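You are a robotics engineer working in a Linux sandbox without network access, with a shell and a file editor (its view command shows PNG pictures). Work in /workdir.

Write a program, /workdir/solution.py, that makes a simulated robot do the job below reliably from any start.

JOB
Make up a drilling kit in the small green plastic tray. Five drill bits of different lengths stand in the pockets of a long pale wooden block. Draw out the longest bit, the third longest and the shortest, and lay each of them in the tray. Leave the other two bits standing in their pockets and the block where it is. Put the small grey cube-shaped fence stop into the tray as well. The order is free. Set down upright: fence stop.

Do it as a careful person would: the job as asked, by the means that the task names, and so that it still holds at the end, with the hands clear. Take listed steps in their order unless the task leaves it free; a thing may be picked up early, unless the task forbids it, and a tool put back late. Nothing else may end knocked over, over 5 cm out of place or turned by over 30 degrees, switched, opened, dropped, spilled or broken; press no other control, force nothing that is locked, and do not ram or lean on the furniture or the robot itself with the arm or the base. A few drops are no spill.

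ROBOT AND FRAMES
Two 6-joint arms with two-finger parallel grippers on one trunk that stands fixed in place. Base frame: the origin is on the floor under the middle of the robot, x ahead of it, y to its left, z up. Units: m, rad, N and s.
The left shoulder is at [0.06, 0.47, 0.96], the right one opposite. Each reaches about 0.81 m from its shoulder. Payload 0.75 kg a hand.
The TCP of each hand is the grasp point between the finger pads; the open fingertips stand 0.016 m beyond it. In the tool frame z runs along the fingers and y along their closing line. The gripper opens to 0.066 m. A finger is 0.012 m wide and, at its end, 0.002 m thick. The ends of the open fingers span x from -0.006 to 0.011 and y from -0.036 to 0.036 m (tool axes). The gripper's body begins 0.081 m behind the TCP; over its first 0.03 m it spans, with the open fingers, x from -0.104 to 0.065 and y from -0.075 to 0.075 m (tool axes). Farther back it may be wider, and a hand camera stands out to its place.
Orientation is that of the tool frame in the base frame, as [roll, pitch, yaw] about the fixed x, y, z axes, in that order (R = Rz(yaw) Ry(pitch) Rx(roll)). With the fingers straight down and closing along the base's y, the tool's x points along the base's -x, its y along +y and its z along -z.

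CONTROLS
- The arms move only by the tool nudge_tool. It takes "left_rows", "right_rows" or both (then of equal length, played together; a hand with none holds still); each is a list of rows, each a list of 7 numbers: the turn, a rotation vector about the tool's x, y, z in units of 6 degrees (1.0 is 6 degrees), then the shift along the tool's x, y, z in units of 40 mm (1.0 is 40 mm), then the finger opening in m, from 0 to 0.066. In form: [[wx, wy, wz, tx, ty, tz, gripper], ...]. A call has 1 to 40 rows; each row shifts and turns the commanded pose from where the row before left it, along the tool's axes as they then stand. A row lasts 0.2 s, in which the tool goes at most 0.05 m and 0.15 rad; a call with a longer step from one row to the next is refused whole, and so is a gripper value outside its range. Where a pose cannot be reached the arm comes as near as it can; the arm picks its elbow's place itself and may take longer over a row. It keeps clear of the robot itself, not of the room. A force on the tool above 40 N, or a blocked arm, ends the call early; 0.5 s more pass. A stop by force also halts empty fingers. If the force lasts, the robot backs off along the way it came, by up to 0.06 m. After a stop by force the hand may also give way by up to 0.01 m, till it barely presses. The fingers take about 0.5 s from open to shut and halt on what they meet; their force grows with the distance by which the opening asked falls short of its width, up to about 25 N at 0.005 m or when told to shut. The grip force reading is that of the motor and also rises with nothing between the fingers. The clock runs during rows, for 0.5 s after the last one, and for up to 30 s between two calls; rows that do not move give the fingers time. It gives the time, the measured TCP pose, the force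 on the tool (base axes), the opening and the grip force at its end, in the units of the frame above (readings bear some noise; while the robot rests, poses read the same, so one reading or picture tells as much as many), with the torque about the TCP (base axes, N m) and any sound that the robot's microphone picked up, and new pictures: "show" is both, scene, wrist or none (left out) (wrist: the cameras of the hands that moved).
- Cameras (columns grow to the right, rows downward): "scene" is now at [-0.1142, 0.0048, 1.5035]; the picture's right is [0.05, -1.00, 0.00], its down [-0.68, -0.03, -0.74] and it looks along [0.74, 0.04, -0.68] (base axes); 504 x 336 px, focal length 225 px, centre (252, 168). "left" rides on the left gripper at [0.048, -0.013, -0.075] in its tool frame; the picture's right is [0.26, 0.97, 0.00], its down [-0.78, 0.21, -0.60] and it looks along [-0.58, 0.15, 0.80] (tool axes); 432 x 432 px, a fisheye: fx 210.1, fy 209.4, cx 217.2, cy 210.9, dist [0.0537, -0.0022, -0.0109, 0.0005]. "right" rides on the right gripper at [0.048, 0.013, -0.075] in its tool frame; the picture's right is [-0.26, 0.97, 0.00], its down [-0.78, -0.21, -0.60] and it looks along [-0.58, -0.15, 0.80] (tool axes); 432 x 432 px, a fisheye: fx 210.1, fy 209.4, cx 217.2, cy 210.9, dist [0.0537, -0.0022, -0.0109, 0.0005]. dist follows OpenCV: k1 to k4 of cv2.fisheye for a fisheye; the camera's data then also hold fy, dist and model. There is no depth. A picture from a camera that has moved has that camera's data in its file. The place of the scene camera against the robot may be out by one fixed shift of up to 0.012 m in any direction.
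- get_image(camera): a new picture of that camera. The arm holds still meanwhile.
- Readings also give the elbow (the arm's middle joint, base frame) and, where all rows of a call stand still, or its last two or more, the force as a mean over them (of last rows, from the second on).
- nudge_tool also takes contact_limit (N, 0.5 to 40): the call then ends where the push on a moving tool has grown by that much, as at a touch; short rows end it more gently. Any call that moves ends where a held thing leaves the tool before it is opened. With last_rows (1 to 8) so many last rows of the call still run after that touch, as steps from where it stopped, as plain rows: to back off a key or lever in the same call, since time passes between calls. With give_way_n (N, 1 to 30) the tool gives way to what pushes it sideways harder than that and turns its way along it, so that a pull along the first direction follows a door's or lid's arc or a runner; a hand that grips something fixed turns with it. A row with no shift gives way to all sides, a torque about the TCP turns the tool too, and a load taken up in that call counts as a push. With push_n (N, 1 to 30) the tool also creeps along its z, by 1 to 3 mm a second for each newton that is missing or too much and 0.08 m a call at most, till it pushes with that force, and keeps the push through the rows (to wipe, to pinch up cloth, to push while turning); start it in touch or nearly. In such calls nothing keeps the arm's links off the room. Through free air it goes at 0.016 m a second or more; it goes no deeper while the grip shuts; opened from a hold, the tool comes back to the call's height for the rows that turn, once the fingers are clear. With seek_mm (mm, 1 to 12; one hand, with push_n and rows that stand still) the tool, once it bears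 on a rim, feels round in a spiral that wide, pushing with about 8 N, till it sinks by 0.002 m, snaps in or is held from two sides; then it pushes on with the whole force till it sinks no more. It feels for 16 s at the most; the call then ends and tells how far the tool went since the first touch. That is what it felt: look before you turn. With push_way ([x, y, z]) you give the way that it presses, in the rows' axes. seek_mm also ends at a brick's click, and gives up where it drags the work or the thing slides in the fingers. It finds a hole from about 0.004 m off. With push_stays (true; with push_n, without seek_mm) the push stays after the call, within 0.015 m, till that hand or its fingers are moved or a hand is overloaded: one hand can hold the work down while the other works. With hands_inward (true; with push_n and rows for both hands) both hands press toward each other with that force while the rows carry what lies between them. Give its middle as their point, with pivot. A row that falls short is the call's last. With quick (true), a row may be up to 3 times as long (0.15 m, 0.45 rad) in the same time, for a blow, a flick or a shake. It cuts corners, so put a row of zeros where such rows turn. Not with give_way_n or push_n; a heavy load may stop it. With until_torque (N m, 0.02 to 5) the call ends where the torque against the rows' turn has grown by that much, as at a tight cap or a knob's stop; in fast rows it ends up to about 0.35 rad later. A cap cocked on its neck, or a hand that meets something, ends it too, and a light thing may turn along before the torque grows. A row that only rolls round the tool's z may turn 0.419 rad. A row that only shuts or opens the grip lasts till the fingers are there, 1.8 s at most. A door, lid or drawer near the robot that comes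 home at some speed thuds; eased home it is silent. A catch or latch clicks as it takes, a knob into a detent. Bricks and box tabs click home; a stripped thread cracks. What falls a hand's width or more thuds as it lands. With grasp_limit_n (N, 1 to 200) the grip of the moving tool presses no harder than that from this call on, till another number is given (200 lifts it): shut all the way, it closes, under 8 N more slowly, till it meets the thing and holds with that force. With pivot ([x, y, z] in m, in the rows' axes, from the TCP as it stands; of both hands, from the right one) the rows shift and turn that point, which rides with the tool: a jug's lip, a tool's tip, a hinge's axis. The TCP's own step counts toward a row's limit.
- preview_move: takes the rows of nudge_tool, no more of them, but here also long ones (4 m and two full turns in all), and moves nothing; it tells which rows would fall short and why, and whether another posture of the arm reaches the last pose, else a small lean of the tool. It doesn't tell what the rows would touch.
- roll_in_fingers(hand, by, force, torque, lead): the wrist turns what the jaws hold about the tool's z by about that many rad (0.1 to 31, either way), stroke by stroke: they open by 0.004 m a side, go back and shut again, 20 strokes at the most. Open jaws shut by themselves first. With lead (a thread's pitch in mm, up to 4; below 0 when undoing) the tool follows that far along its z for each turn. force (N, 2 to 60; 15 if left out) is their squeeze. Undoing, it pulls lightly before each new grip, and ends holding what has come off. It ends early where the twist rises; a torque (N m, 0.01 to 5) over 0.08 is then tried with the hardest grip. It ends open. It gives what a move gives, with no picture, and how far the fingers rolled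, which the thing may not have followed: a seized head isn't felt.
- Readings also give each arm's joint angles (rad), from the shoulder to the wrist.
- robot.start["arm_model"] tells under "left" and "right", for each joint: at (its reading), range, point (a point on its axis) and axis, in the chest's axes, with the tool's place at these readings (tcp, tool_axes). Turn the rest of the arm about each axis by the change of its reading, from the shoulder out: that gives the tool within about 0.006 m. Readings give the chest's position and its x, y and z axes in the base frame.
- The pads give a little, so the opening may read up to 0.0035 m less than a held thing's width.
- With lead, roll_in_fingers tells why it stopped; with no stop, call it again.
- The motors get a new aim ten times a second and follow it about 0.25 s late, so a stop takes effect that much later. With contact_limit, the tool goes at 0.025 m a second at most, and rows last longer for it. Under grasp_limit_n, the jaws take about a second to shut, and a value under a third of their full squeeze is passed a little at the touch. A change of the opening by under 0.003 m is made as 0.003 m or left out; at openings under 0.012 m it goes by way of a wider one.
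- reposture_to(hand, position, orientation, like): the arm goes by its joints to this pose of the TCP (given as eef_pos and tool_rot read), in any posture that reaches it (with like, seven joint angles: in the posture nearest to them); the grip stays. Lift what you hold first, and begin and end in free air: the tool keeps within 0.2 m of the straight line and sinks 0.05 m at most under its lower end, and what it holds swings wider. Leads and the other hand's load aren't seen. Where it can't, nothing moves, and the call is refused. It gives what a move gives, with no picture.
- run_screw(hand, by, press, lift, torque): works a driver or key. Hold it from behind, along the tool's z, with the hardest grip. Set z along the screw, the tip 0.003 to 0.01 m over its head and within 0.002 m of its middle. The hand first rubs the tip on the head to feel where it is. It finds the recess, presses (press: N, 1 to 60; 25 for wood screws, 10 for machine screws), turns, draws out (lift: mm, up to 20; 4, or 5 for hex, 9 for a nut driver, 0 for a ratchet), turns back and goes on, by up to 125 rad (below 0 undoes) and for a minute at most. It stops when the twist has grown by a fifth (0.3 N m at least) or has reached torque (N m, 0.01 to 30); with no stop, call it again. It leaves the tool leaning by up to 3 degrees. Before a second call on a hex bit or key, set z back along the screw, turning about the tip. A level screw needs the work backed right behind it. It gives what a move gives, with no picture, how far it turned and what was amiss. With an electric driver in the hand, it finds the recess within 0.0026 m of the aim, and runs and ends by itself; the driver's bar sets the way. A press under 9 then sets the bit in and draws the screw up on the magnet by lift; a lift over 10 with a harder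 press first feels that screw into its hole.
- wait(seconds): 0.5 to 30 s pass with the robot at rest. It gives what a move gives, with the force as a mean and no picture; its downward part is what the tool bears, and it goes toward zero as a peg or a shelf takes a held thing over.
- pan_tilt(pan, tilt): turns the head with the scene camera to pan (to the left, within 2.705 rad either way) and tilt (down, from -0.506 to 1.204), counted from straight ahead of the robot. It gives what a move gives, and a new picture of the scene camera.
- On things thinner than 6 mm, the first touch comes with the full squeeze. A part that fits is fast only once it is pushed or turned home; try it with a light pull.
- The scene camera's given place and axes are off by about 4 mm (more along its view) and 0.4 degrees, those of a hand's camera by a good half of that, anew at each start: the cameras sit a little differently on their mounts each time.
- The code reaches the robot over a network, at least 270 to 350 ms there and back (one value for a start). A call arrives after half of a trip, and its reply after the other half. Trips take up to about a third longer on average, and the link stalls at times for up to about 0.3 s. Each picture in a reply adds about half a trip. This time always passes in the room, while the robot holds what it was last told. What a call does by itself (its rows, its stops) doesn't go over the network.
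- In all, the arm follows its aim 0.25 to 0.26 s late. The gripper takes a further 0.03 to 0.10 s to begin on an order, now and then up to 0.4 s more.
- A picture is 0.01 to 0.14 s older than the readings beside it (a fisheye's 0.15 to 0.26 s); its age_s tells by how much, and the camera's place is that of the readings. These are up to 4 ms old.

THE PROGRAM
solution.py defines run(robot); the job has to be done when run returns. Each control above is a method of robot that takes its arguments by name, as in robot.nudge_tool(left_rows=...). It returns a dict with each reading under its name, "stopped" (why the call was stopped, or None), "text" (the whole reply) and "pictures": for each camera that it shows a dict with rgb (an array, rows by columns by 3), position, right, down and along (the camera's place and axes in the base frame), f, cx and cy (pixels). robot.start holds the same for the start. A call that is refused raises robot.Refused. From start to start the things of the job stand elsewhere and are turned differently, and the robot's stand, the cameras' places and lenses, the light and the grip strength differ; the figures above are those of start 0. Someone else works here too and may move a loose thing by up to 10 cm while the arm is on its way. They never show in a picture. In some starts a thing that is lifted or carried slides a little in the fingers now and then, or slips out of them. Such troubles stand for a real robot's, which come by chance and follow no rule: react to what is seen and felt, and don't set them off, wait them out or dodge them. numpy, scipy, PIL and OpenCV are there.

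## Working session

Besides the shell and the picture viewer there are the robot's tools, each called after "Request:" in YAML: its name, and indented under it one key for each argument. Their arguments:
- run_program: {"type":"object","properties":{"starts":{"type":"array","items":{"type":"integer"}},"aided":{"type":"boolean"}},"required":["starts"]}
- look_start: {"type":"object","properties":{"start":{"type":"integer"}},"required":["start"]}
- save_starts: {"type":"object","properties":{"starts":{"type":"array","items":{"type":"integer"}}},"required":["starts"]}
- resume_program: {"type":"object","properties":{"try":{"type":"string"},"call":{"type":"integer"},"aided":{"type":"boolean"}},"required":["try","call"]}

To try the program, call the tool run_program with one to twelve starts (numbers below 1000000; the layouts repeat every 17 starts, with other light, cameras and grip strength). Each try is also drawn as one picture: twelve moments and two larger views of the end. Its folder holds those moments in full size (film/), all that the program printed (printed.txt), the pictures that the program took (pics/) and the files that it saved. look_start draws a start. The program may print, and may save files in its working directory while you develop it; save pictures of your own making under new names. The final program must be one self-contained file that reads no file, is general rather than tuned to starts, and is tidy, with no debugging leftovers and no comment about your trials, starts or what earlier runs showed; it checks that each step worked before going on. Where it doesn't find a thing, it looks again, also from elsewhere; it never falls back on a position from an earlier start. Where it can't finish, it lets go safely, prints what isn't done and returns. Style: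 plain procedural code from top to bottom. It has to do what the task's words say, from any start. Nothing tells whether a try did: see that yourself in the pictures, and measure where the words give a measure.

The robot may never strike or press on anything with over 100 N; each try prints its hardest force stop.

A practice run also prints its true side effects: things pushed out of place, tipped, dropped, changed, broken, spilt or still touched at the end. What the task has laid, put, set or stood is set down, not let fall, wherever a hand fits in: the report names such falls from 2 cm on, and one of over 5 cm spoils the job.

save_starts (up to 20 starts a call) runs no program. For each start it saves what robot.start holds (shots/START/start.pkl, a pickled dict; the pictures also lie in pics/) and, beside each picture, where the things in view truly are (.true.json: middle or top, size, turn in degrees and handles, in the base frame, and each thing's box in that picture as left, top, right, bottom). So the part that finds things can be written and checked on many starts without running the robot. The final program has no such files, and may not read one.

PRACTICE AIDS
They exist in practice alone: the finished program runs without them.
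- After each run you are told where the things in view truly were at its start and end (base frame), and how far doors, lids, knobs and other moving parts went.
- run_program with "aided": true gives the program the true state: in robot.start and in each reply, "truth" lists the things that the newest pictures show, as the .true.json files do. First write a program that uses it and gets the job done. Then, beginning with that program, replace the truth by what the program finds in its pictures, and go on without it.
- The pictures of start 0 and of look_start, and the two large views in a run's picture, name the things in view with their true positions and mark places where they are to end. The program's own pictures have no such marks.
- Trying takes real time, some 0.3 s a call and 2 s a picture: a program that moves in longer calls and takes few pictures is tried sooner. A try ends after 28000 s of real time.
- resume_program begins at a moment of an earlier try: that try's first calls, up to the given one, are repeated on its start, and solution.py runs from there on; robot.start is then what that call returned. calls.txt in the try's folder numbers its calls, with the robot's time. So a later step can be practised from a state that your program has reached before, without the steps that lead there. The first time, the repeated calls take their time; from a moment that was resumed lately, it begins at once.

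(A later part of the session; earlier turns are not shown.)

View /workdir/my/m.png

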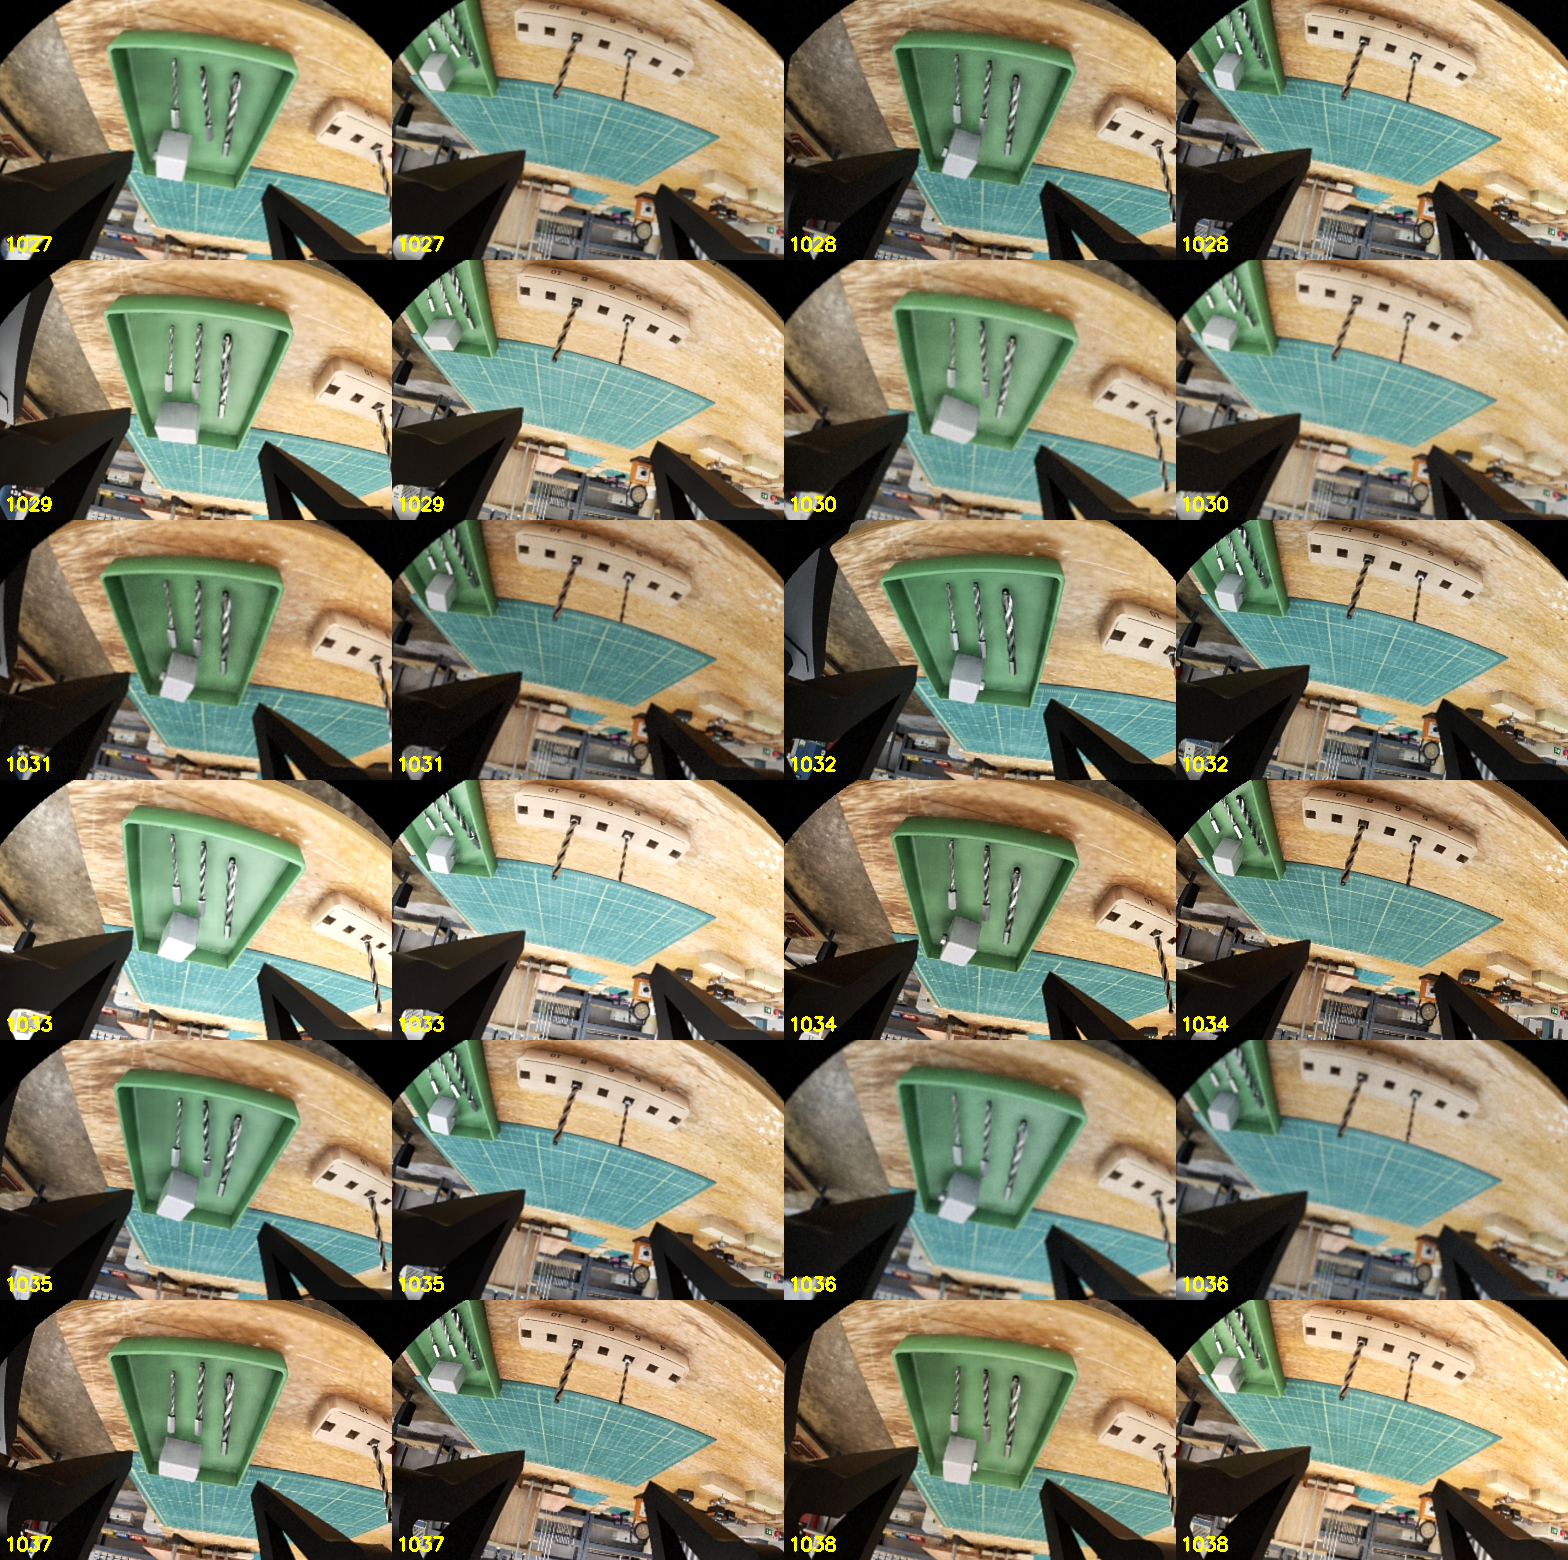

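```bash
cd /workdir && md5sum solution.py old/solution_v8_final.py && ls runs | tail -15 && wc -l solution.py
```

```text
f361f7fdcd6d876351d684d9b37ede8b  solution.py
f361f7fdcd6d876351d684d9b37ede8b  old/solution_v8_final.py
043_start6
043_start7
043_start9
044_start1027
044_start1028
044_start1029
044_start1030
044_start1031
044_start1032
044_start1033
044_start1034
044_start1035
044_start1036
044_start1037
044_start1038
1601 solution.py
```

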